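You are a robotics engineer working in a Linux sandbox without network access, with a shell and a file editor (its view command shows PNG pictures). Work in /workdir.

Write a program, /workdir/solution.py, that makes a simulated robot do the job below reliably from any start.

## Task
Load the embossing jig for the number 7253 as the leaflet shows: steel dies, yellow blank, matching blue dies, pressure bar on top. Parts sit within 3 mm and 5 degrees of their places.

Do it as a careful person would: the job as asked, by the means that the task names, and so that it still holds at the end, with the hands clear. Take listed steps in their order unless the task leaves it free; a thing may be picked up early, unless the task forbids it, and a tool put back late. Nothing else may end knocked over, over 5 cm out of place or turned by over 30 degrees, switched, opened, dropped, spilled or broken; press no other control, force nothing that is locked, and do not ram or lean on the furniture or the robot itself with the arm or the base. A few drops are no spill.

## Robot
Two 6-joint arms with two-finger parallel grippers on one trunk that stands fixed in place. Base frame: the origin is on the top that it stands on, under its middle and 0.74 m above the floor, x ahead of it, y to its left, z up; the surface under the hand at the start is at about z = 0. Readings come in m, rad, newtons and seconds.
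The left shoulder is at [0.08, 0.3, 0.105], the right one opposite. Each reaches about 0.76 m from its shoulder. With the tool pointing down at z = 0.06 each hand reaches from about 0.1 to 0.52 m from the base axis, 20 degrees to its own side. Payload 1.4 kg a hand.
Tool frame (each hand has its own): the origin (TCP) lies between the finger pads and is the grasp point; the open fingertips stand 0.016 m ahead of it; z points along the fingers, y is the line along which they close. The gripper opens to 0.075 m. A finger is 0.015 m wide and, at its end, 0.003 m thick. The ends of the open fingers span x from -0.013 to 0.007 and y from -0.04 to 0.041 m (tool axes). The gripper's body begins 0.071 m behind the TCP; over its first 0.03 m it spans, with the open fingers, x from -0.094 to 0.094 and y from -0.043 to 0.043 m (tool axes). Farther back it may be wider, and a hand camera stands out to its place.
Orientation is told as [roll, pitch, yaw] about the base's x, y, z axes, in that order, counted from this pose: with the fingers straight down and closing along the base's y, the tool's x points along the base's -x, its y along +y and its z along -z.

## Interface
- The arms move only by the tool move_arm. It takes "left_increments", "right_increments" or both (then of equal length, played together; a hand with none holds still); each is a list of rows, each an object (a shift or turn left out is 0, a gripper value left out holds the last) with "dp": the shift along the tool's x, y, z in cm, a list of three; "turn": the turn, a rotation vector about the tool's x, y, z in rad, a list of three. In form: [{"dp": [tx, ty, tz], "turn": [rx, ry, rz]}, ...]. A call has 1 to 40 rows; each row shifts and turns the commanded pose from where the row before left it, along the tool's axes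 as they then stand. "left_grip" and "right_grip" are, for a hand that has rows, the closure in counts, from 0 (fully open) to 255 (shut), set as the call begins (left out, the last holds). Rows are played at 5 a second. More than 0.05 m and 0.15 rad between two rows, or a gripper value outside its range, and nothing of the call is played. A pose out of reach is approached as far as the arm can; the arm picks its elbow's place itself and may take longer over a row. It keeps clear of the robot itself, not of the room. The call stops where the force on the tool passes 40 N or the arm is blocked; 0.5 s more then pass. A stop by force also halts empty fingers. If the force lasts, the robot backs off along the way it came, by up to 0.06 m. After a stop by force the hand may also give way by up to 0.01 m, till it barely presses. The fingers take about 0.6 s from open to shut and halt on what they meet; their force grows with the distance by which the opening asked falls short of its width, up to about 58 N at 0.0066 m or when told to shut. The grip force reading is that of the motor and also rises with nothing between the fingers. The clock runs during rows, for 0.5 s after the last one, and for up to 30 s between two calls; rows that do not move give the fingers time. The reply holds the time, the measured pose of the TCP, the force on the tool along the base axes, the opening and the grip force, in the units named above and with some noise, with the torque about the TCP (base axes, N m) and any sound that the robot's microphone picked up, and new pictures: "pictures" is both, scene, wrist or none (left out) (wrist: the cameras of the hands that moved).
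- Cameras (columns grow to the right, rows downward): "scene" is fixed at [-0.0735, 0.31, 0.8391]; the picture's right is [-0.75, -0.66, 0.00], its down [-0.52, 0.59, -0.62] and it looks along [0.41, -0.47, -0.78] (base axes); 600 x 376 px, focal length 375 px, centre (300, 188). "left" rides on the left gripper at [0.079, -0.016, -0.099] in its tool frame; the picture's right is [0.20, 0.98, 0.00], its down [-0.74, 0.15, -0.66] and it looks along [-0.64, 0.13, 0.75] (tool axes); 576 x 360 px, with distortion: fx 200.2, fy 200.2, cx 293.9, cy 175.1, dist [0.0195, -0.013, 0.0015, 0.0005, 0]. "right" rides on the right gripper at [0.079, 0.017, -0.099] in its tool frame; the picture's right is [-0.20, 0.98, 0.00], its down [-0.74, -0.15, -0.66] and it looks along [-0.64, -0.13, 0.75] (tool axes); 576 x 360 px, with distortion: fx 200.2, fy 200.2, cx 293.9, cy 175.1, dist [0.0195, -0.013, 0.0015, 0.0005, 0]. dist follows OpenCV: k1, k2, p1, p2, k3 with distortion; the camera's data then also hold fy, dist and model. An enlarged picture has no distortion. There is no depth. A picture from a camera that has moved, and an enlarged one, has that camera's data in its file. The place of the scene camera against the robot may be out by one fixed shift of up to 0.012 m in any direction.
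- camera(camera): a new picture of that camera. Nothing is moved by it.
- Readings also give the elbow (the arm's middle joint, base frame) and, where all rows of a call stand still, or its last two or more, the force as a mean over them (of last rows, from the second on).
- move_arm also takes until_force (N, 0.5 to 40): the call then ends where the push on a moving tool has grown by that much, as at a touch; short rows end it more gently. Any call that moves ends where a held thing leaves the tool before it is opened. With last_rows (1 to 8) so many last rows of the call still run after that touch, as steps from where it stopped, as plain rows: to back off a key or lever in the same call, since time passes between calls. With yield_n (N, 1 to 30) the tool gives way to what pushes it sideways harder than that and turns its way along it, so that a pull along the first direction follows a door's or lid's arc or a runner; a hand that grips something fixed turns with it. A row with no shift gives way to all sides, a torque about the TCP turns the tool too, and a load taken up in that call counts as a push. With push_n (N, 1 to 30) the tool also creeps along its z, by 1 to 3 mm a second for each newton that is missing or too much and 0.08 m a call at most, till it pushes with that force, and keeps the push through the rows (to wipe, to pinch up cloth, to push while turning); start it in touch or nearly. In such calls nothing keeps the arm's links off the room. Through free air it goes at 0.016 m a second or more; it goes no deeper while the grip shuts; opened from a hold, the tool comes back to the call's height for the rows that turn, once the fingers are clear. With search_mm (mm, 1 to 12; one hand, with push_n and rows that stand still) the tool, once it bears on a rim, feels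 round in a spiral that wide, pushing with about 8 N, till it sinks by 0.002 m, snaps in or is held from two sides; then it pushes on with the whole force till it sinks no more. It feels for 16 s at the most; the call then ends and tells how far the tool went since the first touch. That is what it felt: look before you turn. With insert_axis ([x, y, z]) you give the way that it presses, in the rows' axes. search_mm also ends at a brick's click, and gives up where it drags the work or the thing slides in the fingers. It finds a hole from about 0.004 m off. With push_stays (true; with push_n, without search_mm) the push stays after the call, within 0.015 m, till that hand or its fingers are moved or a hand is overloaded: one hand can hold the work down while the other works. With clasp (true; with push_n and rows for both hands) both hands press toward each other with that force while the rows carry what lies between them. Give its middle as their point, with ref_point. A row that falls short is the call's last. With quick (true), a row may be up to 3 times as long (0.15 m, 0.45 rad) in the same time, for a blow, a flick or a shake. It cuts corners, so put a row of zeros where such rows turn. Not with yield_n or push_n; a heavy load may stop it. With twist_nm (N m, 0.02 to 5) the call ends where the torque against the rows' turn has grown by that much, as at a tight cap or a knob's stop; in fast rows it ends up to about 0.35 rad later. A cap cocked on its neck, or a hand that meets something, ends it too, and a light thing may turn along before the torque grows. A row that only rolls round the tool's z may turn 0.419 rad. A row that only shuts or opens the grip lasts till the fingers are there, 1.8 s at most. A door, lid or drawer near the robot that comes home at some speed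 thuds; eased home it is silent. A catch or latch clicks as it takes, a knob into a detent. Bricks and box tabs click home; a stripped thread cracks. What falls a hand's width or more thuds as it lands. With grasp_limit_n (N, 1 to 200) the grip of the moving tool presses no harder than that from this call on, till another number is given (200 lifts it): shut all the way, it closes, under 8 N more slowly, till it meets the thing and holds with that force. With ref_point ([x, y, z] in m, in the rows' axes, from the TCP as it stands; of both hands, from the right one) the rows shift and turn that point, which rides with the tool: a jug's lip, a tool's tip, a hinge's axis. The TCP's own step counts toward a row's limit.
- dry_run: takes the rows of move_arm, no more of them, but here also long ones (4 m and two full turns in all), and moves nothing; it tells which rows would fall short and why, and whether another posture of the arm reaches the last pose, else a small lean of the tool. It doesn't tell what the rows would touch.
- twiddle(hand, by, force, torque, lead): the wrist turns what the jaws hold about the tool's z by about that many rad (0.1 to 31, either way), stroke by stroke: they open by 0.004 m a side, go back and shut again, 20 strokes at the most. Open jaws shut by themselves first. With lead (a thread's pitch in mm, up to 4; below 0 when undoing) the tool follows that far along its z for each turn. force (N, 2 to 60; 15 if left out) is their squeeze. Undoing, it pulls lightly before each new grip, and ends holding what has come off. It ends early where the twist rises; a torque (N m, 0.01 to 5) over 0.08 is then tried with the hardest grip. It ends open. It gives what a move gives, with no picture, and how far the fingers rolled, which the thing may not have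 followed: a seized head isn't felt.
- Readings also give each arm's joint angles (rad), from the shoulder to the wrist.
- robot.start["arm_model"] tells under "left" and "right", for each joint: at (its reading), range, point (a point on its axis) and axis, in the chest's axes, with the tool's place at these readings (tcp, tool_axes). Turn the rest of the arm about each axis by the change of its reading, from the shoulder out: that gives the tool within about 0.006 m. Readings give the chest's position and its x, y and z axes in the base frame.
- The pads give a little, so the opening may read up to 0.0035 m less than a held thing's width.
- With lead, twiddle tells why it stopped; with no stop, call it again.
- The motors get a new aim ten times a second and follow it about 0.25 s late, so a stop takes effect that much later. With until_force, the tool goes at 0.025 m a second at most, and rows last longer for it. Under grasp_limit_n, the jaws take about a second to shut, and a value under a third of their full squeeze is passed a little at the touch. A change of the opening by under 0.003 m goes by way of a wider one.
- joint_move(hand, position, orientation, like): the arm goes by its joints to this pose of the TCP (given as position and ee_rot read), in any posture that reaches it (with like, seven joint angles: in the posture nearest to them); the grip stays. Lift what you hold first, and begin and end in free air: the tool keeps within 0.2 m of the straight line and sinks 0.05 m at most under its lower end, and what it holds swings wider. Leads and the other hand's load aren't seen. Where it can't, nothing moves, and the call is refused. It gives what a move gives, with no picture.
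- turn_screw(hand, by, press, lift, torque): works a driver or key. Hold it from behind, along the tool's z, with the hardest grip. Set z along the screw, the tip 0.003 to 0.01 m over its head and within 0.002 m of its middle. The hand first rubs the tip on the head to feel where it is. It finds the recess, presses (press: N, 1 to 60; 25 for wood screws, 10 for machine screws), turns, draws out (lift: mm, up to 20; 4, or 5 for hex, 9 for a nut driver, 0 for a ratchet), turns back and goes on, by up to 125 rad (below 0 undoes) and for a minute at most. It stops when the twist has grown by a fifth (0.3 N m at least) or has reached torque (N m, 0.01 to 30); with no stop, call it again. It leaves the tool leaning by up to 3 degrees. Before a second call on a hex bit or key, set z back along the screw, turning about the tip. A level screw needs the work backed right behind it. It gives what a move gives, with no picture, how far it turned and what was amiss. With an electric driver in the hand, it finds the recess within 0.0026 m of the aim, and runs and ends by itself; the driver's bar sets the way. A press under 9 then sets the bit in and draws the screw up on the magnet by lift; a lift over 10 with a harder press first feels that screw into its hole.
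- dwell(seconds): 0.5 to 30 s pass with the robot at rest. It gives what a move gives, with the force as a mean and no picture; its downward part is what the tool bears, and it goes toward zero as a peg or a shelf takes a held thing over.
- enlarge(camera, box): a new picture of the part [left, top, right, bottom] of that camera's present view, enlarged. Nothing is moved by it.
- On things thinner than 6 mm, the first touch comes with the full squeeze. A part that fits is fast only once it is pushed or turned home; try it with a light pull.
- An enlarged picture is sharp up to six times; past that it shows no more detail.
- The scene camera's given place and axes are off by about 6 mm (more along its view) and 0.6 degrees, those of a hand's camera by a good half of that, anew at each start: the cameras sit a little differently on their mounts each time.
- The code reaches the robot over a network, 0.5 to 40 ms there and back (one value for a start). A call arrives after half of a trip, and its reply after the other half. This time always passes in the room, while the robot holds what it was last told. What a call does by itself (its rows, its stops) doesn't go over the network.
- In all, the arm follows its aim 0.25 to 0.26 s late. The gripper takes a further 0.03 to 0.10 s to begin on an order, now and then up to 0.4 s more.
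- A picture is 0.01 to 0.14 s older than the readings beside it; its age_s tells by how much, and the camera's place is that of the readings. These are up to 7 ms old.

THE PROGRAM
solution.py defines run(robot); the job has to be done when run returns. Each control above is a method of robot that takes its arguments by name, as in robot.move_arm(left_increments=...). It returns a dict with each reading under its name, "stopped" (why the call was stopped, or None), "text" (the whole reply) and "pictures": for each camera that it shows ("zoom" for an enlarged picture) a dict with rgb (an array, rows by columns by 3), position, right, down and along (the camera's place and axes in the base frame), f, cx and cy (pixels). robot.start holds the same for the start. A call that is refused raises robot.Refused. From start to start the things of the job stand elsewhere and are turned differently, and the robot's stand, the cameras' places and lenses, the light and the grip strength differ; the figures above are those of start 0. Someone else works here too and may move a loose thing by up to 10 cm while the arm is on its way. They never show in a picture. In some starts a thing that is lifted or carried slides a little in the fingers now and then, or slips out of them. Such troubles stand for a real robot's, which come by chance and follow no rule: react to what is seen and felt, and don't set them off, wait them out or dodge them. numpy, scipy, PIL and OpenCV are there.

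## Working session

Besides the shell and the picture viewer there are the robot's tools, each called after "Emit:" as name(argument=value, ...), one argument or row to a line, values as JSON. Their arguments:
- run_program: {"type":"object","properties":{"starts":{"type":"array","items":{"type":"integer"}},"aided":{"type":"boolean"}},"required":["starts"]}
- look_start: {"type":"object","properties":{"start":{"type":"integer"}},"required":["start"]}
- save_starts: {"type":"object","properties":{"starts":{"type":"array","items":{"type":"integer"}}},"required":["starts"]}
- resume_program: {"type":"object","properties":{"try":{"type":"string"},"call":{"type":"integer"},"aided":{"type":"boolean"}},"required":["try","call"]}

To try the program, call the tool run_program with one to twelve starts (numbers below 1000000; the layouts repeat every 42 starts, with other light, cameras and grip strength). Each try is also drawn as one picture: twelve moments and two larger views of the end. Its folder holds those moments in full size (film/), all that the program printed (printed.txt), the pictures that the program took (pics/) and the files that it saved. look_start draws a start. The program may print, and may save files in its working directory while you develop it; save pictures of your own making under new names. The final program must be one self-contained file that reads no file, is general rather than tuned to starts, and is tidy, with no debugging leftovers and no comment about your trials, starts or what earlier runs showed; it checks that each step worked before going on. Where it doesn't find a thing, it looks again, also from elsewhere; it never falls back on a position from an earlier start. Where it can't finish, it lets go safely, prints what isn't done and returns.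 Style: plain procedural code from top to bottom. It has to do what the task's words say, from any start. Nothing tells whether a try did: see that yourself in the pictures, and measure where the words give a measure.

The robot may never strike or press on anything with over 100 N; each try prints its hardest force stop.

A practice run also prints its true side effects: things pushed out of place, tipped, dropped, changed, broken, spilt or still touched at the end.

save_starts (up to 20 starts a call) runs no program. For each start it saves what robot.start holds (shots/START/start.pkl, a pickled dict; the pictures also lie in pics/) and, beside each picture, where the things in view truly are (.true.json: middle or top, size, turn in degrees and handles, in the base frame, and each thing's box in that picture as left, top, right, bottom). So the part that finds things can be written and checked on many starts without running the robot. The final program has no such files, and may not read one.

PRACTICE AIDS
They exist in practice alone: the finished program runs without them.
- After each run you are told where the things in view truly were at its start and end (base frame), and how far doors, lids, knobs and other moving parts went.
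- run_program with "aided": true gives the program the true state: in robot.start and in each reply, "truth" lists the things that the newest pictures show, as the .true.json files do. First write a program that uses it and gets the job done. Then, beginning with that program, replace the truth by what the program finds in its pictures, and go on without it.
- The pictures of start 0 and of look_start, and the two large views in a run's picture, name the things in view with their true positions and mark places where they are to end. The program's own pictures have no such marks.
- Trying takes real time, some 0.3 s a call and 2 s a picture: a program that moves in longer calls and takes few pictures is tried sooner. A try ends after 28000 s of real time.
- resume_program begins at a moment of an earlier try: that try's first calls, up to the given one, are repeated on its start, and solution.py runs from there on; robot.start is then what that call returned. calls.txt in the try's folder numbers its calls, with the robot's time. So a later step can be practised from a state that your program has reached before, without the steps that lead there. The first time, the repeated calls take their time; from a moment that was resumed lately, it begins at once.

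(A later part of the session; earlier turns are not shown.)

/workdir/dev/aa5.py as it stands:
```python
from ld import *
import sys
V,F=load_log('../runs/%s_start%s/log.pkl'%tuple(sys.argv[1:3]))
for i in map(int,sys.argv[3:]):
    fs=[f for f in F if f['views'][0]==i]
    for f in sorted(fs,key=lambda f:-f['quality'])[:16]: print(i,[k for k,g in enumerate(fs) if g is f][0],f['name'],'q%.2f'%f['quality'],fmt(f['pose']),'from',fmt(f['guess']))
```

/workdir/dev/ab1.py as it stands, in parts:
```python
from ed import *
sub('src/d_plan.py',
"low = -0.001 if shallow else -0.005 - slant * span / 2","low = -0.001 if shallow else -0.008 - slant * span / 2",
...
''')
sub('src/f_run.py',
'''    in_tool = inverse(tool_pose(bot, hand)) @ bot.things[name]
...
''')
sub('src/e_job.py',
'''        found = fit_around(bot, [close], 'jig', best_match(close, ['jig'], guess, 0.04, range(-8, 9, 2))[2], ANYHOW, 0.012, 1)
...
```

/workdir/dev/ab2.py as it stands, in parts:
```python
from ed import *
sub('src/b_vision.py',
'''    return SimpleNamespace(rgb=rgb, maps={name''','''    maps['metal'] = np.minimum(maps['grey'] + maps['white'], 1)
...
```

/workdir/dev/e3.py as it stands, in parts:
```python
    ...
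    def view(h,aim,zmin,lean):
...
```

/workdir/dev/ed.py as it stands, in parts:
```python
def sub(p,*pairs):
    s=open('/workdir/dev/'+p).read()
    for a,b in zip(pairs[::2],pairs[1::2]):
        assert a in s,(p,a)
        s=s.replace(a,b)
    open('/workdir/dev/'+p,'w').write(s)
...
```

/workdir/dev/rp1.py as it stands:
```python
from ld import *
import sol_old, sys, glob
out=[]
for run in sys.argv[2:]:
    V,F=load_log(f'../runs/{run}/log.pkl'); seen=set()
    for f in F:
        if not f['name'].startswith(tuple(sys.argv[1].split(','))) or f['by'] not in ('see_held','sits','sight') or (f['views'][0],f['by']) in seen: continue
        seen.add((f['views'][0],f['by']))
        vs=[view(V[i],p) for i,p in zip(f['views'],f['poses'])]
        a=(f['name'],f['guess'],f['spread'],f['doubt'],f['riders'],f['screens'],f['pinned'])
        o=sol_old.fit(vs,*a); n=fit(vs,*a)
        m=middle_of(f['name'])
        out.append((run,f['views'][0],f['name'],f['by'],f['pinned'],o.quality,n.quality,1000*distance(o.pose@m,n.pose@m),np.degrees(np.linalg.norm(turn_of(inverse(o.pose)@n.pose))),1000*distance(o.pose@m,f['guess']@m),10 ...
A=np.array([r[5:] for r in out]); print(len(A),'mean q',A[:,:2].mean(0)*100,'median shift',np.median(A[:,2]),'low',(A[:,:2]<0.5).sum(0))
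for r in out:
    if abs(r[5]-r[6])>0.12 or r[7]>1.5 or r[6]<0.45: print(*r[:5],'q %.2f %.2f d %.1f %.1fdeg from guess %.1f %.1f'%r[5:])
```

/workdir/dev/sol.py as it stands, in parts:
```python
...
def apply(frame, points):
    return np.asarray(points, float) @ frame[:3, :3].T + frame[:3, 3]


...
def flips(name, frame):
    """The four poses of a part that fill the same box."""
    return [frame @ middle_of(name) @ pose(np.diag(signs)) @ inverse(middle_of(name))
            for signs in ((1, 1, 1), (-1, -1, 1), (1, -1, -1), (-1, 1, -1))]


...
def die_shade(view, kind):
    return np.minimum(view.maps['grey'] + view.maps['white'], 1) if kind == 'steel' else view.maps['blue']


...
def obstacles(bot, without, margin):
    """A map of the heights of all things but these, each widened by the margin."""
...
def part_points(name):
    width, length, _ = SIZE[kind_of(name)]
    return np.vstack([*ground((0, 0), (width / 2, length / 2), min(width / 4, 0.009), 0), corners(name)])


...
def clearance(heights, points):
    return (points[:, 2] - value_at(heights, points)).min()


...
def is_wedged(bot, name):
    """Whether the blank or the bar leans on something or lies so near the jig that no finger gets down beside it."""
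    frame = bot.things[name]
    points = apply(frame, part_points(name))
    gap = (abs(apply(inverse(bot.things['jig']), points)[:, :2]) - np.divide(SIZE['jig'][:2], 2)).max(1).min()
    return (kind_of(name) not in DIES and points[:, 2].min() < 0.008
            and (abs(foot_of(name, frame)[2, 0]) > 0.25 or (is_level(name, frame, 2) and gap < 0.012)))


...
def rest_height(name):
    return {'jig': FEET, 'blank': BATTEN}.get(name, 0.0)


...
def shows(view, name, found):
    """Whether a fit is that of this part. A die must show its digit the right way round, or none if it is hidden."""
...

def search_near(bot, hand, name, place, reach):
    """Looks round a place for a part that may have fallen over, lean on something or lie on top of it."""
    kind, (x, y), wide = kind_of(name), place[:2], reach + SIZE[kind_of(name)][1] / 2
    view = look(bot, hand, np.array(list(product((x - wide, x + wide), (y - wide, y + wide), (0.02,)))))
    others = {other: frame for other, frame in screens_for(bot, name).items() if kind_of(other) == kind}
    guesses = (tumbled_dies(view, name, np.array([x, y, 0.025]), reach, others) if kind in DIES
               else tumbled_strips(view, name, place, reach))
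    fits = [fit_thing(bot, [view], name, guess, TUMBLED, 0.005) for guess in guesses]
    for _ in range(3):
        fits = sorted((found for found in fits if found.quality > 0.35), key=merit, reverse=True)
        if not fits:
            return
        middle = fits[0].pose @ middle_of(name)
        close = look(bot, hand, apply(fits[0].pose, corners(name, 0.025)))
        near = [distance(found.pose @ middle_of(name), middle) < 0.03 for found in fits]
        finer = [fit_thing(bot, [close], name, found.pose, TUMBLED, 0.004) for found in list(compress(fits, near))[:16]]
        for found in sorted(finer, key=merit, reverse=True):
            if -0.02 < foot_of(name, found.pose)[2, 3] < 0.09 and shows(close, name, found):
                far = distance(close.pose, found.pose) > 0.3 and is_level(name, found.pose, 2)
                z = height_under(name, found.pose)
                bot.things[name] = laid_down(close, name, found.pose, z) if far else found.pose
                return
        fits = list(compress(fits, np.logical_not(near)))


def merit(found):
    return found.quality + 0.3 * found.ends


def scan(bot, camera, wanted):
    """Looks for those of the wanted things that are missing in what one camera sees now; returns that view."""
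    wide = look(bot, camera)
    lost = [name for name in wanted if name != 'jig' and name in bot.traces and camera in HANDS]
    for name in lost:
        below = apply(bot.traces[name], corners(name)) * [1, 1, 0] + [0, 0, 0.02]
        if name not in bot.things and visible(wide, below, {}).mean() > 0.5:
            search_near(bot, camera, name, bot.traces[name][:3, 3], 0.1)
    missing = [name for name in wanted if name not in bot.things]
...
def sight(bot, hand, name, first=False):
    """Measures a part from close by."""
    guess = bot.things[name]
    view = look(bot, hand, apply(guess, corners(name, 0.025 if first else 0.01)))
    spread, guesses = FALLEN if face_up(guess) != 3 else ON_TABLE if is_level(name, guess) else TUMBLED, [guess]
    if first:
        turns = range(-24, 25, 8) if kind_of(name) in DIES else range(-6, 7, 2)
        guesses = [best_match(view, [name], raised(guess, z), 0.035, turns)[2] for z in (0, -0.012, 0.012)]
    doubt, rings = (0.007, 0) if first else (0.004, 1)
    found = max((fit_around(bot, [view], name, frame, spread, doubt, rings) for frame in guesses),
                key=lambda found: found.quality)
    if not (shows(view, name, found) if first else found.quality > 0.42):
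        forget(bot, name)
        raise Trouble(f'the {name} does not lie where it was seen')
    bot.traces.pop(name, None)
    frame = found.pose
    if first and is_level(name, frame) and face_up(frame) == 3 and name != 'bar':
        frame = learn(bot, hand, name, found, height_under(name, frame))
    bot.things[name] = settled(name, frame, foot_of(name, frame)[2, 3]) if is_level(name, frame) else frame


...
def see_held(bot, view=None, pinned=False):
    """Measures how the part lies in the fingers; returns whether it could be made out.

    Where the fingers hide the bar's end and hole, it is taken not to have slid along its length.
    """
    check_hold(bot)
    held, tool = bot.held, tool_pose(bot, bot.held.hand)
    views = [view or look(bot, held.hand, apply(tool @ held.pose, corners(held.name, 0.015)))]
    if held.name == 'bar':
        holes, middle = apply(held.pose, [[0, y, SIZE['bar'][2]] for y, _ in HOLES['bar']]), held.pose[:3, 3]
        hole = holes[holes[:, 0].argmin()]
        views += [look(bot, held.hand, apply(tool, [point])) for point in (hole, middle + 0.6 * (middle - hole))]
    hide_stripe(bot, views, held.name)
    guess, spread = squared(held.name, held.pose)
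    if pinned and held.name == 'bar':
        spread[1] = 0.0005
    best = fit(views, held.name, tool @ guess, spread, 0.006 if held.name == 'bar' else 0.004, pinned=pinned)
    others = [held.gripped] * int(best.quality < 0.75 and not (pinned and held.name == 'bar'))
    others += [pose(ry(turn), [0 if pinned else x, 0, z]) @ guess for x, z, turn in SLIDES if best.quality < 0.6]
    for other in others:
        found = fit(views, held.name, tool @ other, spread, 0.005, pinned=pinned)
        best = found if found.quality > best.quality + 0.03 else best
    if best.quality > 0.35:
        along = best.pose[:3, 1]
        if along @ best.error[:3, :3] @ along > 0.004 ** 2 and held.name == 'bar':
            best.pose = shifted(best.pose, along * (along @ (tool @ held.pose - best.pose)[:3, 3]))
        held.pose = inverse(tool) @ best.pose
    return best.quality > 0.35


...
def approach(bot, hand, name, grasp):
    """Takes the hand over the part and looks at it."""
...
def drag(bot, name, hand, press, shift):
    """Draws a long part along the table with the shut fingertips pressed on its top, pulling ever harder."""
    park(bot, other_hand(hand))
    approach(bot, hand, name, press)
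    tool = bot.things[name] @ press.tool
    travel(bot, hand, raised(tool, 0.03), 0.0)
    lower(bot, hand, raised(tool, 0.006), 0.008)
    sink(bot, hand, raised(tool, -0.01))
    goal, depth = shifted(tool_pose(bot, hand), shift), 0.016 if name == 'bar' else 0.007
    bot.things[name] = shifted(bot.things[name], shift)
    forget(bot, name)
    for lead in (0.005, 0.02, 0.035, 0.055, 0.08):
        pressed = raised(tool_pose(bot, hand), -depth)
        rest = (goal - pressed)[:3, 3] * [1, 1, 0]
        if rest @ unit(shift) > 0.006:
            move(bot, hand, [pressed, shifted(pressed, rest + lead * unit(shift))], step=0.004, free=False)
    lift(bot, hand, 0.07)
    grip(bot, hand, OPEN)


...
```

```bash
cd /workdir/dev; python3 aa5.py 049 70 576 577 578; cat ld.py; cat dbg.py | head -120; grep -n "slipped" ../runs/049_start70/dbg.txt | head
```

```text
576 12 bar q0.92 [ 531.4 -312.3   15. ] r[ 0.  -9.6] y2.6 from [ 526.7 -305.1   18.1] r[-6.8 -0.4] y3.0
576 17 bar q0.91 [ 514.2 -328.9   49.5] r[-2.6 56.8] y-1.1 from [ 519.7 -304.6   25. ] r[-3.  57.2] y-87.0
576 21 bar q0.90 [ 514.2 -329.    49.8] r[-2.6 56.8] y-1.7 from [ 515.7 -320.6   43. ] r[-3.  57.2] y3.0
576 28 bar q0.90 [ 530.1 -314.6   19.7] r[  0.  -11.7] y2.6 from [ 522.6 -318.5   36.2] r[14.2  0.7] y3.0
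576 20 bar q0.90 [ 529.5 -315.5   21.9] r[ -0.2 -12.5] y2.6 from [ 522.7 -320.3   36. ] r[-0.  0.] y3.0
576 22 bar q0.90 [ 529.6 -315.6   21.9] r[ -0.1 -12.6] y2.6 from [ 522.7 -321.1   36.1] r[-6.8 -0.4] y3.0
576 26 bar q0.90 [ 529.6 -315.3   21.5] r[ -0.2 -12.4] y2.6 from [ 522.8 -322.    36.2] r[-14.2  -0.7] y3.0
576 2 bar q0.90 [ 529.2 -316.2   23.2] r[ -0.1 -13.2] y2.6 from [ 532.7 -293.1    0.1] r[-6.8 -0.4] y3.0
576 10 bar q0.90 [ 529.3 -316.1   22.8] r[  0. -13.] y2.6 from [ 526.7 -304.3   18. ] r[-0.  0.] y3.0
576 0 bar q0.90 [ 526.  -273.9   27.6] r[  0.3 -15.1] y2.7 from [ 532.7 -292.3    0. ] r[-0.  0.] y3.0
576 24 bar q0.89 [ 529.  -316.8   24.2] r[  0.3 -13.6] y2.7 from [ 522.6 -319.4   36.1] r[6.8 0.4] y3.0
576 4 bar q0.88 [ 534.8 -304.     0.9] r[-0.7 -1.6] y2.5 from [ 532.6 -291.4    0.1] r[6.8 0.4] y3.0
576 27 bar q0.88 [ 505.8 -310.7   71.4] r[-2.6 55.3] y0.9 from [ 515.7 -320.6   43. ] r[-3.  57.2] y-87.0
576 8 bar q0.87 [ 534.8 -304.     0.9] r[-0.7 -1.6] y2.4 from [ 532.6 -290.5    0.2] r[14.2  0.7] y3.0
576 16 bar q0.87 [ 534.8 -304.     0.9] r[-0.7 -1.6] y2.4 from [ 526.8 -306.    18.2] r[-14.2  -0.7] y3.0
576 6 bar q0.87 [ 534.9 -304.     0.9] r[-0.7 -1.6] y2.5 from [ 532.8 -294.     0.2] r[-14.2  -0.7] y3.0
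577 12 bar q0.99 [ 513.9 -330.1   51.2] r[-2.7 56.7] y2.7 from [ 513.2 -309.6   49.8] r[-2.4 56.8] y-6.4
577 10 bar q0.99 [ 514.  -330.1   50.8] r[-2.7 56.7] y3.5 from [ 513.4 -312.3   49.6] r[-2.6 56.8] y-1.8
577 13 bar q0.99 [ 514.1 -329.8   50.6] r[-2.7 56.7] y2.8 from [ 513.3 -309.7   49.7] r[-2.5 56.8] y-5.3
577 2 bar q0.91 [ 530.2 -315.    20.1] r[  0.2 -11.9] y2.7 from [ 530.1 -314.6   19.7] r[  0.  -11.7] y2.6
577 3 bar q0.91 [ 529.8 -315.5   21.7] r[ -0.1 -12.5] y2.6 from [ 529.5 -315.5   21.9] r[ -0.2 -12.5] y2.6
577 4 bar q0.91 [ 529.7 -315.5   21.8] r[ -0.2 -12.5] y2.6 from [ 529.6 -315.6   21.9] r[ -0.1 -12.6] y2.6
577 5 bar q0.91 [ 529.8 -315.5   21.6] r[ -0.1 -12.4] y2.6 from [ 529.6 -315.3   21.5] r[ -0.2 -12.4] y2.6
577 7 bar q0.91 [ 529.6 -315.7   22.3] r[ -0.2 -12.7] y2.6 from [ 529.3 -316.1   22.8] r[  0. -13.] y2.6
577 6 bar q0.91 [ 529.5 -316.    22.7] r[ -0.2 -12.8] y2.6 from [ 529.2 -316.2   23.2] r[ -0.1 -13.2] y2.6
577 8 bar q0.91 [ 529.4 -316.1   22.8] r[ -0.1 -12.9] y2.6 from [ 529.  -316.8   24.2] r[  0.3 -13.6] y2.7
577 1 bar q0.88 [ 513.6 -330.2   52. ] r[-2.6 56.7] y0.2 from [ 514.2 -329.    49.8] r[-2.6 56.8] y-1.7
577 9 bar q0.87 [ 513.6 -330.3   51.9] r[-2.6 56.7] y0.3 from [ 518.5 -322.1   36.6] r[-2.8 57.2] y9.8
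577 0 bar q0.87 [ 513.5 -330.5   52.2] r[-2.6 56.7] y0.6 from [ 514.2 -328.9   49.5] r[-2.6 56.8] y-1.1
577 11 bar q0.84 [ 513.  -329.5   53.4] r[-2.5 56.7] y-5.1 from [ 513.7 -318.6   49.8] r[-2.5 56.8] y-3.5
import pickle, cv2, numpy as np, sol
from sol import *
np.set_printoptions(precision=1, suppress=True, linewidth=170)
def fmt(T): return '%s r%s y%.1f' % (1000 * T[:3, 3], np.degrees([-T[1, 2], T[0, 2]]), np.degrees(yaw_of(T)))
def load_log(path):
    L=pickle.load(open(path,'rb'))
    return {d['id']:d for k,d in L if k=='view'}, [d for k,d in L if k=='fit']
def view(d, pose_=None):
    rgb=cv2.imdecode(d['rgb'],1)
    v=make_view(dict(rgb=rgb,f=d['f'],cx=d['centre'][0],cy=d['centre'][1]), d['pose'] if pose_ is None else pose_, d['cast'].copy())
    v.clear=cv2.imdecode(d['clear'],0).astype(np.float32); v.id=d['id']
    return v
def draw(v,name=None,frame=None,riders={},scale=1,mask=True,screens={}):
    im=cv2.resize(v.rgb[...,::-1].astype(np.uint8),None,fx=scale,fy=scale,interpolation=cv2.INTER_CUBIC)
    if mask:
        c=cv2.findContours((cv2.resize(v.clear,None,fx=scale,fy=scale)<0.5).astype(np.uint8),cv2.RETR_LIST,cv2.CHAIN_APPROX_SIMPLE)[0]
        cv2.drawContours(im,c,-1,(255,0,255),1)
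    if name:
        for piece,where in {name:frame,**{p:frame@s for p,s in riders.items()}}.items():
            for pts,t,n,col,rule in edges(piece,where,v.pose[:3,3],piece!=name):
                if not len(pts): continue
                for p in project(v,apply(where,pts)):
                    if abs(p).max()<1e4: cv2.circle(im,(int(p[0]*scale*16-8),int(p[1]*scale*16-8)),12,{'rim':(0,0,255),'foot':(0,255,255),'crease':(255,255,0),'hole':(0,255,0),'pin':(255,0,255)}[rule],-1,cv2.LINE_AA,4)
    return im
def remask(v,d):
    v.clear=np.ones_like(v.clear); v.clear[:3], v.clear[-3:], v.clear[:, :3], v.clear[:, -3:] = 0, 0, 0, 0
    if 'tool' in d: cover_hand(v, v.pose@inverse(d['pose'])@d['tool'], d['width'])
    return v


# ======================= development wrapper =======================
import pickle as _pk, time as _tm, traceback as _tb, os as _os, sys as _sys
np.set_printoptions(precision=1, suppress=True, linewidth=170)
BUDGET = 1500
_D = SimpleNamespace(calls=0, c0=0, n=0, bot=None, t0=_tm.time(), truth={}, log=[])
_print = print
def _p(*a):
    with open('dbg.txt', 'a') as f: _print('[%3d %4.0f]' % (_D.calls, _tm.time() - _D.t0), *a, file=f)
def print(*a): _p('!!', *a); _print('[%d]' % _D.calls, *a)
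def _fmt(T): return '%s r%s y%.1f' % (1000 * T[:3, 3], np.degrees([-T[1, 2], T[0, 2]]), np.degrees(yaw_of(T)))
class _R:
    def __init__(s, r): s.r = r; s.start = r.start; s.Refused = r.Refused
    def __getattr__(s, k):
        f = getattr(s.r, k)
        def g(**a):
            if _D.calls - _D.c0 > BUDGET: _p('BUDGET'); raise SystemExit
            _D.calls += 1; o = f(**a)
            if o.get('truth'): _D.last_truth = o['truth']
            if k == 'dry_run' and 'short' in o['text']: _p('dry', o['text'][:200])
            if k == 'move_arm' and ('sound' in o['text'] or 'short' in o['text'] or o['stopped']): _p('MOVE', o['stopped'], [l for l in o['text'].split('\n') if 'sound' in l or 'short' in l or 'stopped' in l])
            return o
        return g
_play = play
def play(bot, hand, rows, width=None, **o):
    try: _play(bot, hand, rows, width, **o)
    finally: _D.log.append(('move', dict(id=_D.calls, hand=hand, rows=len(rows), cmd=joints_for(hand, bot.arms[hand].command), q=read_joints(bot, hand), F=bot.reading[hand + '_contact_force'], w=opening(bot, hand), t=bot.reading['time_s'], by=_sys._getframe(2).f_code.co_name)))
_anchor = anchor
def anchor(bot, hand):
    a = bot.arms[hand]; c, t = a.command, a.trim; _anchor(bot, hand); _p(' anchor', hand, 'REFUSED' if a.adrift else '', 1000 * (c - a.command)[:3, 3], np.degrees(t), _sys._getframe(2).f_code.co_name)
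_look = look
def look(bot, camera, points=None):
    v = _look(bot, camera, points); v.id = _D.calls; v.camera = camera
    d = dict(vars(v)); d.pop('maps'); d['rgb'] = cv2.imencode('.jpg', v.rgb.astype(np.uint8), [cv2.IMWRITE_JPEG_QUALITY, 98, cv2.IMWRITE_JPEG_SAMPLING_FACTOR, cv2.IMWRITE_JPEG_SAMPLING_FACTOR_444])[1]; d['clear'] = cv2.imencode('.png', v.clear.astype(np.uint8))[1]
    d['truth'] = getattr(_D, 'last_truth', None); d['cast'] = bot.lenses[camera].cast.copy()
    if camera in HANDS: d.update(tool=tool_pose(bot, camera), q=read_joints(bot, camera), side=bot.arms[camera].side.copy(), width=opening(bot, camera))
    _D.log.append(('view', d)); return v
_fit = fit
def fit(views, name, guess, spread, doubt, riders={}, screens={}, pinned=False):
    f = _fit(views, name, guess, spread, doubt, riders, screens, pinned)
    _D.log.append(('fit', dict(views=[v.id for v in views], poses=[v.pose.copy() for v in views], name=name, guess=guess, spread=spread, doubt=doubt, riders=dict(riders), screens=dict(screens), pinned=pinned, pose=f.pose, quality=f.quality, by=[n for n in (_sys._getframe(i).f_code.co_name for i in (2, 3, 4, 5)) if n not in ('fit_thing', 'fit_around', '<listcomp>')][0], error=getattr(f, 'error', None))))
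    if VERBOSE > 1: _p('   fit', name, 'q%.2f' % f.quality, getattr(f, 'count', 0), _fmt(f.pose), 'moved', 1000 * (f.pose - guess)[:3, 3])
    return f
_KIND = {'steel': 'steel die', 'blue': 'nylon die', 'blank': 'plate blank', 'bar': 'pressure bar', 'jig': 'embossing jig'}
def _true(name, T):
    t = getattr(_D, 'last_truth', None)
    if isinstance(t, dict): t = t.get('things')
    c = [x for x in t or [] if x['name'] == _KIND[kind_of(name)]]
    if not c: return ''
    x = min(c, key=lambda x: np.linalg.norm(np.array(x['centre']) - T[:3, 3]))
    return 'TRUE[%d %d z%d y%d t%d]' % (1000 * x['centre'][0], 1000 * x['centre'][1], 1000 * x['foot_top_z'][0], x['yaw'], x['tilt'])
def _wrap(name, after):
    f = globals()[name]
    def g(*a, **k):
        r = f(*a, **k); after(r, *a, **k); return r
    globals()[name] = g
VERBOSE = 1
_wrap('find_mount', lambda r, b, h: _p('mount', h, 1000 * b.arms[h].mount[:3, 3]))
_wrap('calibrate', lambda r, b, h: _p('calib', h, np.degrees(b.model[11 * HANDS.index(h):][:8]), 1000 * arm_shift(b.model, h), _fmt(b.things['jig'])))
_wrap('choose_grasp', lambda r, b, n: r and _p('GRASP', n, r[0], 'cost %.1f span %.0f' % (r[1].cost, r[1].span * 1000), 'z-axis', 100 * r[1].tool[:3, 2], 'at', _fmt(b.things[n])))
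_wrap('choose_push', lambda r, b, n: r and _p('PUSH', n, r[0], 'z-axis', 100 * r[1][0][:3, 2], 'x', 100 * r[1][0][:3, 0], 'n', len(r[1]), 'shift', 1000 * r[2], 'at', _fmt(b.things[n])))
_wrap('see_held', lambda r, b, v=None, p=0: None if v is not None else _p(' held', 1000 * b.held.pose[:3, 3], 'n', np.round(100 * b.held.pose[:3, 2]), r, 'w%.1f' % (1000 * opening(b, b.held.hand))))
def _both(r, b, d=0, pinned=0):
    T = inverse(b.things['jig']) @ tool_pose(b, b.held.hand) @ b.held.pose
    s = min(slots(b.held.name), key=lambda s: np.linalg.norm(s[:2, :2] - T[:2, :2])); fs = [e for k, e in _D.log[-60:] if k == 'fit' and e['views'][0] >= _D.calls - 3]
    _p(' both z', 1000 * r, 'rel', _fmt(inverse(s) @ T), 'q', *['%.2f' % max(e['quality'] for e in fs if e['name'] == n) for n in ('jig', b.held.name)], 'Fz %.0f' % b.reading[b.held.hand + '_contact_force'][2], 'in', 1000 * b.held.pose[:3, 3], _true(b.held.name, tool_pose(b, b.held.hand) @ b.held.pose))
_wrap('see_both', _both)
_wrap('sight', lambda r, b, h, n, first=False: _p(' sight', _fmt(b.things[n]), _true(n, b.things[n]), 'tool', 1000 * (inverse(b.things[n]) @ tool_pose(b, h))[:3, 3], 'q%.2f' % _D.log[-1][1]['quality']))
_wrap('set_aside', lambda r, b: _p(' aside'))
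_wrap('sits', lambda r, b, h, n: r and _p('SEATED', n, _fmt(inverse(b.things['jig'] @ b.loaded[n]) @ max(_D.log[-2:], key=lambda e: e[1]['quality'])[1]['pose']), 'q%.2f' % _D.log[-1][1]['quality'], 'jig', _fmt(b.things['jig']), _true('jig', b.things['jig'])))
_wrap('search_near', lambda r, b, c, n, *a: _p(' NEAR', c, n, *((_fmt(b.things[n]), 'tilt %.0f' % np.degrees(tilt_of(b.things[n])), _true(n, b.things[n])) if n in b.things else ('none', _true(n, b.traces[n]))), 'q%.2f' % _D.log[-1][1]['quality']))
def _state(bot, tag):
    d = dict(vars(bot)); d['robot'] = None; d['reading'] = {k: v for k, v in bot.reading.items() if k != 'pictures'}; d['tried'] = []
    _pk.dump((d, _D.calls), open('state_%s.pkl' % tag.replace(' ', ''), 'wb'))
_wrap('new_bot', lambda r, x: setattr(_D, 'bot', r))
def _after_survey(r, b):
    for n, T in b.things.items(): _p('  thing', n, _fmt(T)) if VERBOSE > 0 else None
    _p('survey found', len(b.things)); cv2.imwrite('floor.png', np.clip(obstacles(b, [], 0) * 2500, 0, 255).astype(np.uint8).T[::-1, ::-1])
_wrap('survey', _after_survey)
_load = load
def load(bot, name):
    if name in bot.loaded: return True
    if STOP == name: raise SystemExit
    _state(bot, name); _p('=== LOAD', name, 'call', _D.calls); return _load(bot, name)
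_run = run
RESUME = None; STOP = None
def run(robot):
    global new_bot, survey
    robot = _R(robot); _D.t0 = _tm.time()
    if RESUME:
        d, _D.calls = _pk.load(open(RESUME, 'rb')); bot = SimpleNamespace(**d); bot.robot = robot; _D.bot = bot; _D.c0 = _D.calls
        new_bot = lambda r: bot; survey = lambda b: True
    try: _run(robot)
    except SystemExit: pass
    except Exception: print(_tb.format_exc())
    _p('end'); _state(_D.bot, 'end'); _pk.dump(_D.log, open('log.pkl', 'wb'))
_wrap('choose_drag', lambda r, b, n: _p('DRAG', n, *((r[0], 1000 * r[1].tool[:3, 3], 'shift', 1000 * r[2]) if r else ('none',)), 'at', _fmt(b.things[n])))
153:[572  863] !! The bar has slipped out of the fingers.
```

```bash
cd /workdir/dev; sed -n 150,260p ../runs/049_start70/dbg.txt | cut -c1-210
```

```text
[570  857]  anchor right  [ 0.4  5.3 19. ] [-0.  -0.8  0.6  0.5  1.8 -0.1] travel
[571  861] MOVE stopped in row 8 (right hand): the held thing left the tool; the commanded pose is now the measured one ['stopped in row 8 (right hand): the held thing left the tool; the commanded pose is now t
[571  861] !! The right arm was stopped: stopped in row 8 (right hand): the held thing left the tool; the commanded pose is now the measured one.
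[572  863] !! The bar has slipped out of the fingers.
[573  863]  anchor right  [-50.2  59.1   9.6] [0. 0. 0. 0. 0. 0.] lift
[577  876]  NEAR right bar [ 513.9 -330.1   51.2] r[-2.7 56.7] y2.7 tilt 82 TRUE[540 -301 z0 y-87 t0] q0.99
[578  877] GRASP bar right cost 0.4 span 14 z-axis [ 98.5 -17.4  -0. ] at [ 513.9 -330.1   51.2] r[-2.7 56.7] y2.7
[580  882]  sight [ 527.3 -293.1   58.8] r[-2.8 56.7] y-3.6 TRUE[540 -301 z0 y-87 t0] tool [-79.   65.   -3.4] q0.70
[580  882] !! The bar does not lie as expected.
[581  882] GRASP bar right cost 0.4 span 14 z-axis [98.5 17.4  0. ] at [ 527.3 -293.1   58.8] r[-2.8 56.7] y-3.6
[584  893]  sight [ 516.3 -312.7   51.5] r[-2.5 56.7] y-0.3 TRUE[540 -301 z0 y-87 t0] tool [-93.8 -75.7 -12.4] q0.67
[586  897]  sight [ 520.1 -312.4   48.5] r[-2.8 56.6] y0.0 TRUE[540 -301 z0 y-87 t0] tool [-55.9  -0.1   4.9] q0.72
[590  901]  sight [ 520.7 -312.2   46.2] r[-2.7 56.5] y-1.7 TRUE[540 -301 z0 y-87 t0] tool [-46.8  -0.1   7.1] q0.72
[598  909]  sight [ 521.8 -311.4   38.2] r[-2.5 56.3] y-0.1 TRUE[540 -301 z0 y-87 t0] tool [-21.   -1.1   6. ] q0.73
[600  911]  sight [ 525.6 -346.4   30.5] r[-2.6 56.8] y-1.1 TRUE[540 -301 z0 y-87 t0] tool [-21.4  35.2   3.6] q0.83
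[603  915]  sight [ 527.8 -343.7   25.6] r[-2.5 57.2] y-3.0 TRUE[540 -301 z0 y-87 t0] tool [-20.8   0.2   5.1] q0.85
[603  915] !! The fingers have not got down beside the bar.
[605  920] GRASP bar right cost 1.5 span 14 z-axis [ 94.  -34.2  -0. ] at [ 527.8 -343.7   25.6] r[-2.5 57.2] y-3.0
[608  928]  sight [ 525.5 -305.5   38.3] r[-2.8 57.1] y-18.4 TRUE[540 -301 z0 y-87 t0] tool [-68.9  74.2 -33.3] q0.90
[608  929] !! The bar does not lie as expected.
[609  929] GRASP bar right cost 1.5 span 14 z-axis [100.   0.   0.] at [ 525.5 -305.5   38.3] r[-2.8 57.1] y-18.4
[611  933]  sight [ 525.8 -263.3   40.3] r[-2.6 57.2] y176.6 TRUE[540 -301 z0 y-87 t0] tool [-84.8  45.9 -27.1] q0.76
[611  933] !! The bar does not lie as expected.
[612  934] GRASP bar right cost 2.4 span 14 z-axis [ 97.9 -17.4  10.3] at [ 525.8 -263.3   40.3] r[-2.6 57.2] y176.6
[614  936]  sight [ 524.  -286.3   42.7] r[-2.6 57.2] y-38.9 TRUE[540 -301 z0 y-87 t0] tool [-80.7 113.2 -35.3] q0.71
[616  939]  sight [ 529.9 -290.1   43. ] r[-2.5 57.2] y-2.1 TRUE[540 -301 z0 y-87 t0] tool [-53.5   8.3  -1.1] q0.80
[619  942]  sight [ 531.9 -290.    40.7] r[-2.5 57.2] y7.9 TRUE[540 -301 z0 y-87 t0] tool [-45.1  -0.1   4.4] q0.80
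[626  945]  sight [ 532.5 -290.    33.9] r[-2.6 57.2] y-3.1 TRUE[540 -301 z0 y-87 t0] tool [-21.   -0.2   5.1] q0.80
[629  947]  sight [ 532.8 -290.    32. ] r[-2.7 57.2] y-5.4 TRUE[540 -301 z0 y-87 t0] tool [-15.8  -0.4   5.9] q0.80
[631  948]  sight [ 532.3 -290.    31.6] r[-2.7 57.2] y-5.7 TRUE[540 -301 z0 y-87 t0] tool [-15.5  -1.    6.3] q0.80
[633  950] !! The fingers have missed the bar.
[635  952] GRASP bar right cost 3.2 span 14 z-axis [98.5 17.4  0. ] at [ 532.3 -290.    31.6] r[-2.7 57.2] y-5.7
[636  952]  anchor right  [ 1.7  1.6 -1.5] [ 0.2  0.7 -1.3  0.8 -0.2 -0.1] travel
[638  954]  sight [ 528.3 -298.4   47.7] r[-2.9 57.2] y131.9 TRUE[540 -301 z0 y-87 t0] tool [-66.9  80.8 -20.3] q0.95
[638  954] !! The bar does not lie as expected.
[639  955] GRASP bar right cost 3.5 span 14 z-axis [ 93.5 -34.2   9.8] at [ 528.3 -298.4   47.7] r[-2.9 57.2] y131.9
[641  957]  sight [ 517.8 -266.1   42.3] r[-2.9 56.8] y-3.5 TRUE[540 -301 z0 y-87 t0] tool [-92.2  71.  -48.2] q0.77
[641  957] !! The bar does not lie as expected.
[642  958] GRASP bar right cost 2.4 span 14 z-axis [ 97.9 -17.4 -10.3] at [ 517.8 -266.1   42.3] r[-2.9 56.8] y-3.5
[644  960]  sight [ 516.1 -300.5   42.9] r[-2.8 56.6] y1.6 TRUE[540 -301 z0 y-87 t0] tool [-94.9 119.7 -64.3] q0.93
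[644  960] !! The bar does not lie as expected.
[645  960] GRASP bar right cost 2.8 span 14 z-axis [ 88.3 -46.9  -0. ] at [ 516.1 -300.5   42.9] r[-2.8 56.6] y1.6
[647  963]  sight [ 519.1 -288.9   37.3] r[-3.  56.7] y-1.4 TRUE[540 -301 z0 y-87 t0] tool [-99.4 101.8 -48.5] q0.92
[649  965] !! The bar does not lie where it was seen.
[656  977]  NEAR right bar [ 495.7 -263.3   89.3] r[-2.1 56.4] y-5.5 tilt 80 TRUE[540 -301 z0 y-87 t0] q0.70
[657  977] GRASP bar right cost 0.4 span 14 z-axis [ 98.5 -17.4  -0. ] at [ 495.7 -263.3   89.3] r[-2.1 56.4] y-5.5
[659  980]  sight [ 509.  -280.    68.7] r[-2.6 56.1] y-4.5 TRUE[540 -301 z0 y-87 t0] tool [-119.6  108.3  -40.2] q0.93
[659  980] !! The bar does not lie as expected.
[660  980] GRASP bar right cost 3.5 span 14 z-axis [99.5 -0.  10.5] at [ 509.  -280.    68.7] r[-2.6 56.1] y-4.5
[662  982]  sight [ 517.8 -248.3   73. ] r[-2.4 56.1] y2.0 TRUE[540 -301 z0 y-87 t0] tool [-83.1  62.5   7. ] q0.72
[662  982] !! The bar does not lie as expected.
[663  983] GRASP bar right cost 3.5 span 14 z-axis [ 99.5   0.  -10.5] at [ 517.8 -248.3   73. ] r[-2.4 56.1] y2.0
[665  985]  sight [ 511.9 -279.9   80.7] r[-2.8 56.1] y-0.1 TRUE[540 -301 z0 y-87 t0] tool [-84.  103.7 -26.2] q0.94
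[665  985] !! The bar does not lie as expected.
[666  985] GRASP bar right cost 3.5 span 14 z-axis [ 93.5 -34.2  -9.8] at [ 511.9 -279.9   80.7] r[-2.8 56.1] y-0.1
[668  988]  sight [ 524.7 -272.8   62.2] r[-2.9 57. ] y23.8 TRUE[540 -301 z0 y-87 t0] tool [-99.2 119.1   3.4] q0.76
[668  988] !! The bar does not lie as expected.
[669  989] GRASP bar right cost 4.0 span 14 z-axis [94.  34.2  0. ] at [ 524.7 -272.8   62.2] r[-2.9 57. ] y23.8
[671  992]  sight [ 525.6 -305.3   68.9] r[-2.4 57. ] y24.6 TRUE[540 -301 z0 y-87 t0] tool [-75.6  89.7  -7.1] q1.00
[671  992] !! The bar does not lie as expected.
[672  992] GRASP bar right cost 4.4 span 14 z-axis [ 96.3 -17.4  20.5] at [ 525.6 -305.3   68.9] r[-2.4 57. ] y24.6
[674  994]  sight [ 528.7 -292.    59.2] r[-2.6 56.9] y11.6 TRUE[540 -301 z0 y-87 t0] tool [-83.9  90.4  13. ] q0.74
[676  996]  sight [ 526.2 -292.2   51.2] r[-2.3 56.9] y-6.2 TRUE[540 -301 z0 y-87 t0] tool [-55.2  -1.8   8.4] q0.73
[680  998]  sight [ 525.5 -292.3   48.4] r[-2.6 56.9] y-6.9 TRUE[540 -301 z0 y-87 t0] tool [-47.5  -0.3   6.4] q0.68
[688 1002]  sight [ 526.3 -293.8   39. ] r[-2.5 56.9] y-4.0 TRUE[540 -301 z0 y-87 t0] tool [-24.7   0.5   6.8] q0.69
[692 1003]  sight [ 526.2 -293.7   35.6] r[-2.3 56.9] y-2.9 TRUE[540 -301 z0 y-87 t0] tool [-15.8   0.1   6.5] q0.64
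[694 1004]  sight [ 526.4 -293.8   35.8] r[-2.4 56.9] y-2.8 TRUE[540 -301 z0 y-87 t0] tool [-15.9  -0.3   6.6] q0.69
[696 1006] !! The fingers have missed the bar.
[698 1007] GRASP bar right cost 4.2 span 14 z-axis [ 81.9 -57.4  -0. ] at [ 526.4 -293.8   35.8] r[-2.4 56.9] y-2.8
[700 1010]  sight [ 530.6 -236.2   29.6] r[-2.9 56.8] y-4.5 TRUE[540 -301 z0 y-87 t0] tool [-93.5  86.1  21.8] q0.78
[700 1010] !! The bar does not lie as expected.
[701 1010] GRASP bar right cost 1.5 span 14 z-axis [94.  34.2  0. ] at [ 530.6 -236.2   29.6] r[-2.9 56.8] y-4.5
[704 1015] !! The bar does not lie where it was seen.
[707 1021]  NEAR right bar [ 538.9 -306.    -0.4] r[-0.4 -1.5] y2.6 tilt 2 TRUE[540 -301 z0 y-87 t0] q0.67
[708 1021] GRASP bar right cost 0.4 span 18 z-axis [ -0.  -17.4 -98.5] at [ 538.9 -306.    -0.4] r[-0.4 -1.5] y2.6
[711 1025]  sight [ 539.1 -299.     2.4] r[0. 0.] y2.9 TRUE[540 -301 z0 y-87 t0] tool [-39.   91.6  95.9] q0.87
[713 1027]  sight [ 539.5 -302.8   -1.3] r[0. 0.] y2.5 TRUE[540 -301 z0 y-87 t0] tool [-0.6  4.2 64.3] q0.99
[719 1030]  sight [ 539.3 -308.2   -4. ] r[0. 0.] y2.3 TRUE[540 -301 z0 y-87 t0] tool [ 0.7  4.6 38.5] q0.97
[724 1032]  sight [ 539.2 -309.4   -4.1] r[0. 0.] y2.2 TRUE[540 -301 z0 y-87 t0] tool [ 0.5  0.2 20.4] q0.95
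[726 1033]  sight [ 539.1 -308.7   -4.1] r[0. 0.] y2.3 TRUE[540 -301 z0 y-87 t0] tool [-0.3 -0.8 19.4] q0.95
[731 1038]  held [11.8 -0.3 15.6] n [-17.  -0. -99.] True w17.7
[732 1039]  anchor right  [ 4.2 -1.4 13. ] [-0.1 -1.1 -0.5 -0.   0.1  0.2] travel
[737 1046]  both z [71.2 75.6] rel [-5.9 -8.  26.4] r[-1.1  1.5] y-0.5 q 0.96 0.94 Fz -4 in [ 8.8 -0.4 19.7] TRUE[220 -93 z75 y-33 t2]
[741 1049]  both z [71.4 75.1] rel [-6.1 -8.9 26.3] r[-0.9  1.5] y-0.5 q 0.96 0.96 Fz -4 in [ 7.9 -0.5 20. ] TRUE[220 -93 z75 y-33 t2]
[748 1059]  both z [66.3 64.1] rel [-0.   1.1 18.2] r[0.6 0.1] y0.2 q 0.97 0.99 Fz 5 in [ 7.8 -0.4 19.6] TRUE[215 -83 z71 y-32 t0]
[755 1066]  both z [74.  72.6] rel [-0.2  1.4 26.3] r[0.3 0.2] y0.1 q 0.97 0.95 Fz -4 in [ 8.  -0.4 19.8] TRUE[215 -83 z78 y-32 t1]
[763 1075]  both z [66.4 64.2] rel [-0.1  0.8 18.3] r[ 0.6 -0.3] y0.0 q 0.95 1.00 Fz 2 in [ 8.  -0.3 19.3] TRUE[215 -83 z71 y-33 t0]
[770 1081]  both z [74.8 74.1] rel [-1.1  2.3 27.5] r[ 0.2 -0.1] y-0.1 q 0.96 0.97 Fz -4 in [ 8.7 -0.4 19.5] TRUE[214 -84 z79 y-33 t1]
[778 1091]  both z [66.4 64.3] rel [ 0.2  3.6 18.4] r[ 0.5 -0.1] y0.4 q 0.97 0.98 Fz 4 in [ 8.6 -0.3 19. ] TRUE[213 -82 z71 y-32 t0]
[785 1097]  both z [73.  72.3] rel [-1.5 -0.5 25.7] r[0.2 0.2] y0.2 q 0.95 0.96 Fz -4 in [ 8.3 -0.4 19.4] TRUE[216 -85 z77 y-32 t1]
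[793 1104]  both z [61.  59.8] rel [ 0.3 -4.2 13.4] r[ 0.3 -0.2] y-0.1 q 0.94 0.98 Fz -4 in [ 8.2 -0.3 18.9] TRUE[220 -86 z65 y-33 t0]
[800 1116]  both z [45.5 50.7] rel [ 0.2 -4.3  1.1] r[-1.3  0.3] y-0.2 q 0.93 0.91 Fz -1 in [ 8.  -0.1 17.6] TRUE[220 -86 z51 y-33 t0]
[805 1124] SEATED bar [0.2 0.8 0.1] r[-0.2 -0.6] y-0.1 q0.97 jig [219.9 -85.7   4.4] r[0.1 0.1] y147.2 TRUE[220 -86 z0 y147 t0]
[807 1127] !! The jig is loaded.
[807 1127] end
```

```bash
cd /workdir/dev; cat > ab3.py <<'E'
from ed import sub
sub('src/e_job.py',
'''def search_near(bot, hand, name, place, reach):
    """Looks round a place for a part that may have fallen over, lean on something or lie on top of it."""
''','''def afloat(heights, name, frame):
    """How far a part at this pose would float above all that could bear it."""
    points = np.vstack([apply(flip, part_points(name)) for flip in flips(name, frame)])
    return clearance(heights, points) - rest_height(name)


def search_near(bot, hand, name, place, reach):
    """Looks round a place for a part that may have fallen over, lean on something or lie on top of it."""
    def merit(found):
        return found.quality + 0.3 * found.ends - 6 * max(afloat(heights, name, found.pose) - 0.008, 0)

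    heights = obstacles(bot, [name], 0.008)
''',
'''def merit(found):
    return found.quality + 0.3 * found.ends


def scan''','''def scan''')
sub('src/f_run.py',
'''    if not (shows(view, name, found) if first else found.quality > 0.42):
''','''    borne = afloat(obstacles(bot, [name], 0.008), name, found.pose) < 0.02
    if not (borne and shows(view, name, found) if first else found.quality > 0.42):
''',
'''        best = found if found.quality > best.quality + 0.03 else best
''','''        best = found if found.quality > best.quality + 0.03 and found.support > best.support else best
''',
'''    approach(bot, hand, name, press)
    tool =''','''    approach(bot, hand, name, press)
    if not is_wedged(bot, name):
        return
    tool =''')
sub('src/d_plan.py','gap < 0.012)))','gap < 0.01)))')
sub('src/b_vision.py',"""    return np.minimum(view.maps['grey'] + view.maps['white'], 1) if kind == 'steel' else view.maps['blue']
""","""    return view.maps['metal' if kind == 'steel' else 'blue']
""")
E
cat ed.py; python3 ab3.py; ./build.sh dbg.py opt.py; cat opt.py; python3 lint.py; awk 'length>120' sol.py; grep -n "DRAG\|40 N\|stopped" ../runs/049_start99/dbg.txt | cut -c1-220
```

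```text
def sub(p,*pairs):
    s=open('/workdir/dev/'+p).read()
    for a,b in zip(pairs[::2],pairs[1::2]):
        assert a in s,(p,a)
        s=s.replace(a,b)
    open('/workdir/dev/'+p,'w').write(s)
def cut(p,a,b,new):
    s=open('/workdir/dev/'+p).read(); i=s.index(a); j=s.index(b,i) if b else len(s)
    open('/workdir/dev/'+p,'w').write(s[:i]+new+s[j:])
VERBOSE=1; STOP=None; BUDGET=1800
unused global run
217:[731 1007] DRAG bar right [ 0.  -3.7 29.4] shift [25.   0.2  0. ] at [ 463.5 -253.5    0. ] r[ 0. -0.] y0.6
219:[744 1022] MOVE stopped in row 15 (right hand): the force on the tool passed its limit at 40 N (the readings are from after the stop); the commanded pose is now the measured one ['stopped in row 15 (right hand): the 
220:[744 1022] !! The right arm was stopped: stopped in row 15 (right hand): the force on the tool passed its limit at 40 n (the readings are from after the stop); the commanded pose is now the measured one.
```

```bash
cd /workdir/dev; cat drop.py; sed -n 205,222p ../runs/049_start99/dbg.txt | cut -c1-200; timeout 500 python3 rp1.py blue,bar,blank 049_start99 049_start70 049_start63
```

```text
_rng = np.random.default_rng(); _DROP = {'blank': 1, 'bar': 1, **{n: 1 for n in _rng.choice([n for n in ORDER if ' ' in n], 2, replace=False)}}
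_travel = travel
def travel(bot, hand, goal, width=None):
    h = bot.held
    if not (h and _DROP.get(h.name)): return _travel(bot, hand, goal, width)
    path = way_to(bot, hand, goal, width)
    if path is None: return _travel(bot, hand, goal, width)
    _DROP[h.name] -= 1; path = thinned(path, 0.016); k = min(int(_rng.integers(5, 20)), len(path) - 3)
    move(bot, hand, path[:k], width, step=0.04, rest=0, free=False)
    move(bot, hand, path[k:k + 3], h.span + 0.01, step=0.04, free=False)
    _p('DROP', h.name, _fmt(tool_pose(bot, hand) @ h.pose)); grip(bot, hand, 0.0); bot.arms[hand].adrift = True
    raise Trouble('test drop')
[691  970] === LOAD blue 3 call 691
[692  971] GRASP blue 3 right cost 0.0 span 32 z-axis [   0.    0. -100.] at [ 330.2 -330.5    0. ] r[-0. -0.] y-140.1
[694  974]  sight [ 332.2 -331.2   -0.2] r[ 0. -0.] y-140.5 TRUE[332 -331 z0 y-140 t0] tool [ 1.7 -4.5 61.4] q0.96
[700  977]  sight [ 332.1 -330.5   -0.3] r[ 0. -0.] y-140.5 TRUE[332 -331 z0 y-140 t0] tool [ 0.6 -1.1 36.6] q0.86
[705  979]  sight [ 332.2 -329.4   -0.6] r[ 0. -0.] y-140.3 TRUE[332 -331 z0 y-140 t0] tool [ 0.6 -1.  20.4] q0.85
[708  982]  held [-1.1 -0.1 19.5] n [   0.    1. -100.] True w31.0
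[711  986]  both z [61.4 61.5] rel [ 0.1  0.1 28.5] r[-0.1  0.1] y0.1 q 0.89 0.88 Fz 0 in [-1.2 -0.1 19.6] TRUE[216 -180 z66 y-166 t0]
[716  990]  both z [53.1 53.3] rel [ 0.4 -0.2 20.2] r[-0.2  0.1] y-0.0 q 0.90 0.89 Fz 0 in [-1.1 -0.1 19.5] TRUE[216 -180 z57 y-167 t1]
[723  996]  both z [36.9 36.5] rel [0.1 0.2 3.7] r[ 0.5 -0.1] y0.2 q 0.88 0.78 Fz 1 in [-1.4 -0.2 19.9] TRUE[216 -180 z41 y-167 t1]
[726 1001]  both z [33.1 32.9] rel [ 0.  -0.2  0. ] r[0.2 0. ] y0.4 q 0.86 0.76 Fz 4 in [-1.4 -0.2 20. ] TRUE[216 -179 z37 y-166 t1]
[731 1007] SEATED blue 3 [ 0.1 -0.4  0.4] r[-0.4 -0.4] y0.3 q0.84 jig [ 289.3 -160.3    5.4] r[-0.2  0.3] y-166.5 TRUE[289 -162 z0 y-167 t0]
[731 1007] === LOAD bar call 731
[731 1007] DRAG bar right [ 0.  -3.7 29.4] shift [25.   0.2  0. ] at [ 463.5 -253.5    0. ] r[ 0. -0.] y0.6
[734 1012]  sight [ 468.2 -253.6   -2.9] r[ 0. -0.] y0.1 TRUE[467 -254 z0 y-90 t0] tool [  -4.9 -109.2  104.9] q0.89
[744 1022] MOVE stopped in row 15 (right hand): the force on the tool passed its limit at 40 N (the readings are from after the stop); the commanded pose is now the measured one ['stopped in row 15 (r
[744 1022] !! The right arm was stopped: stopped in row 15 (right hand): the force on the tool passed its limit at 40 n (the readings are from after the stop); the commanded pose is now the measured o
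[745 1023]  anchor right  [16.2 -2.  -5.7] [-0.1  0.1  0.1 -0.3  0.1  0. ] lift
[749 1028]  NEAR right bar [ 468.  -256.4   -0.6] r[-0.1  1.2] y0.5 tilt 1 TRUE[468 -254 z0 y-89 t0] q0.99
115 mean q [86.1 86.1] median shift 0.0 low [0 0]
```

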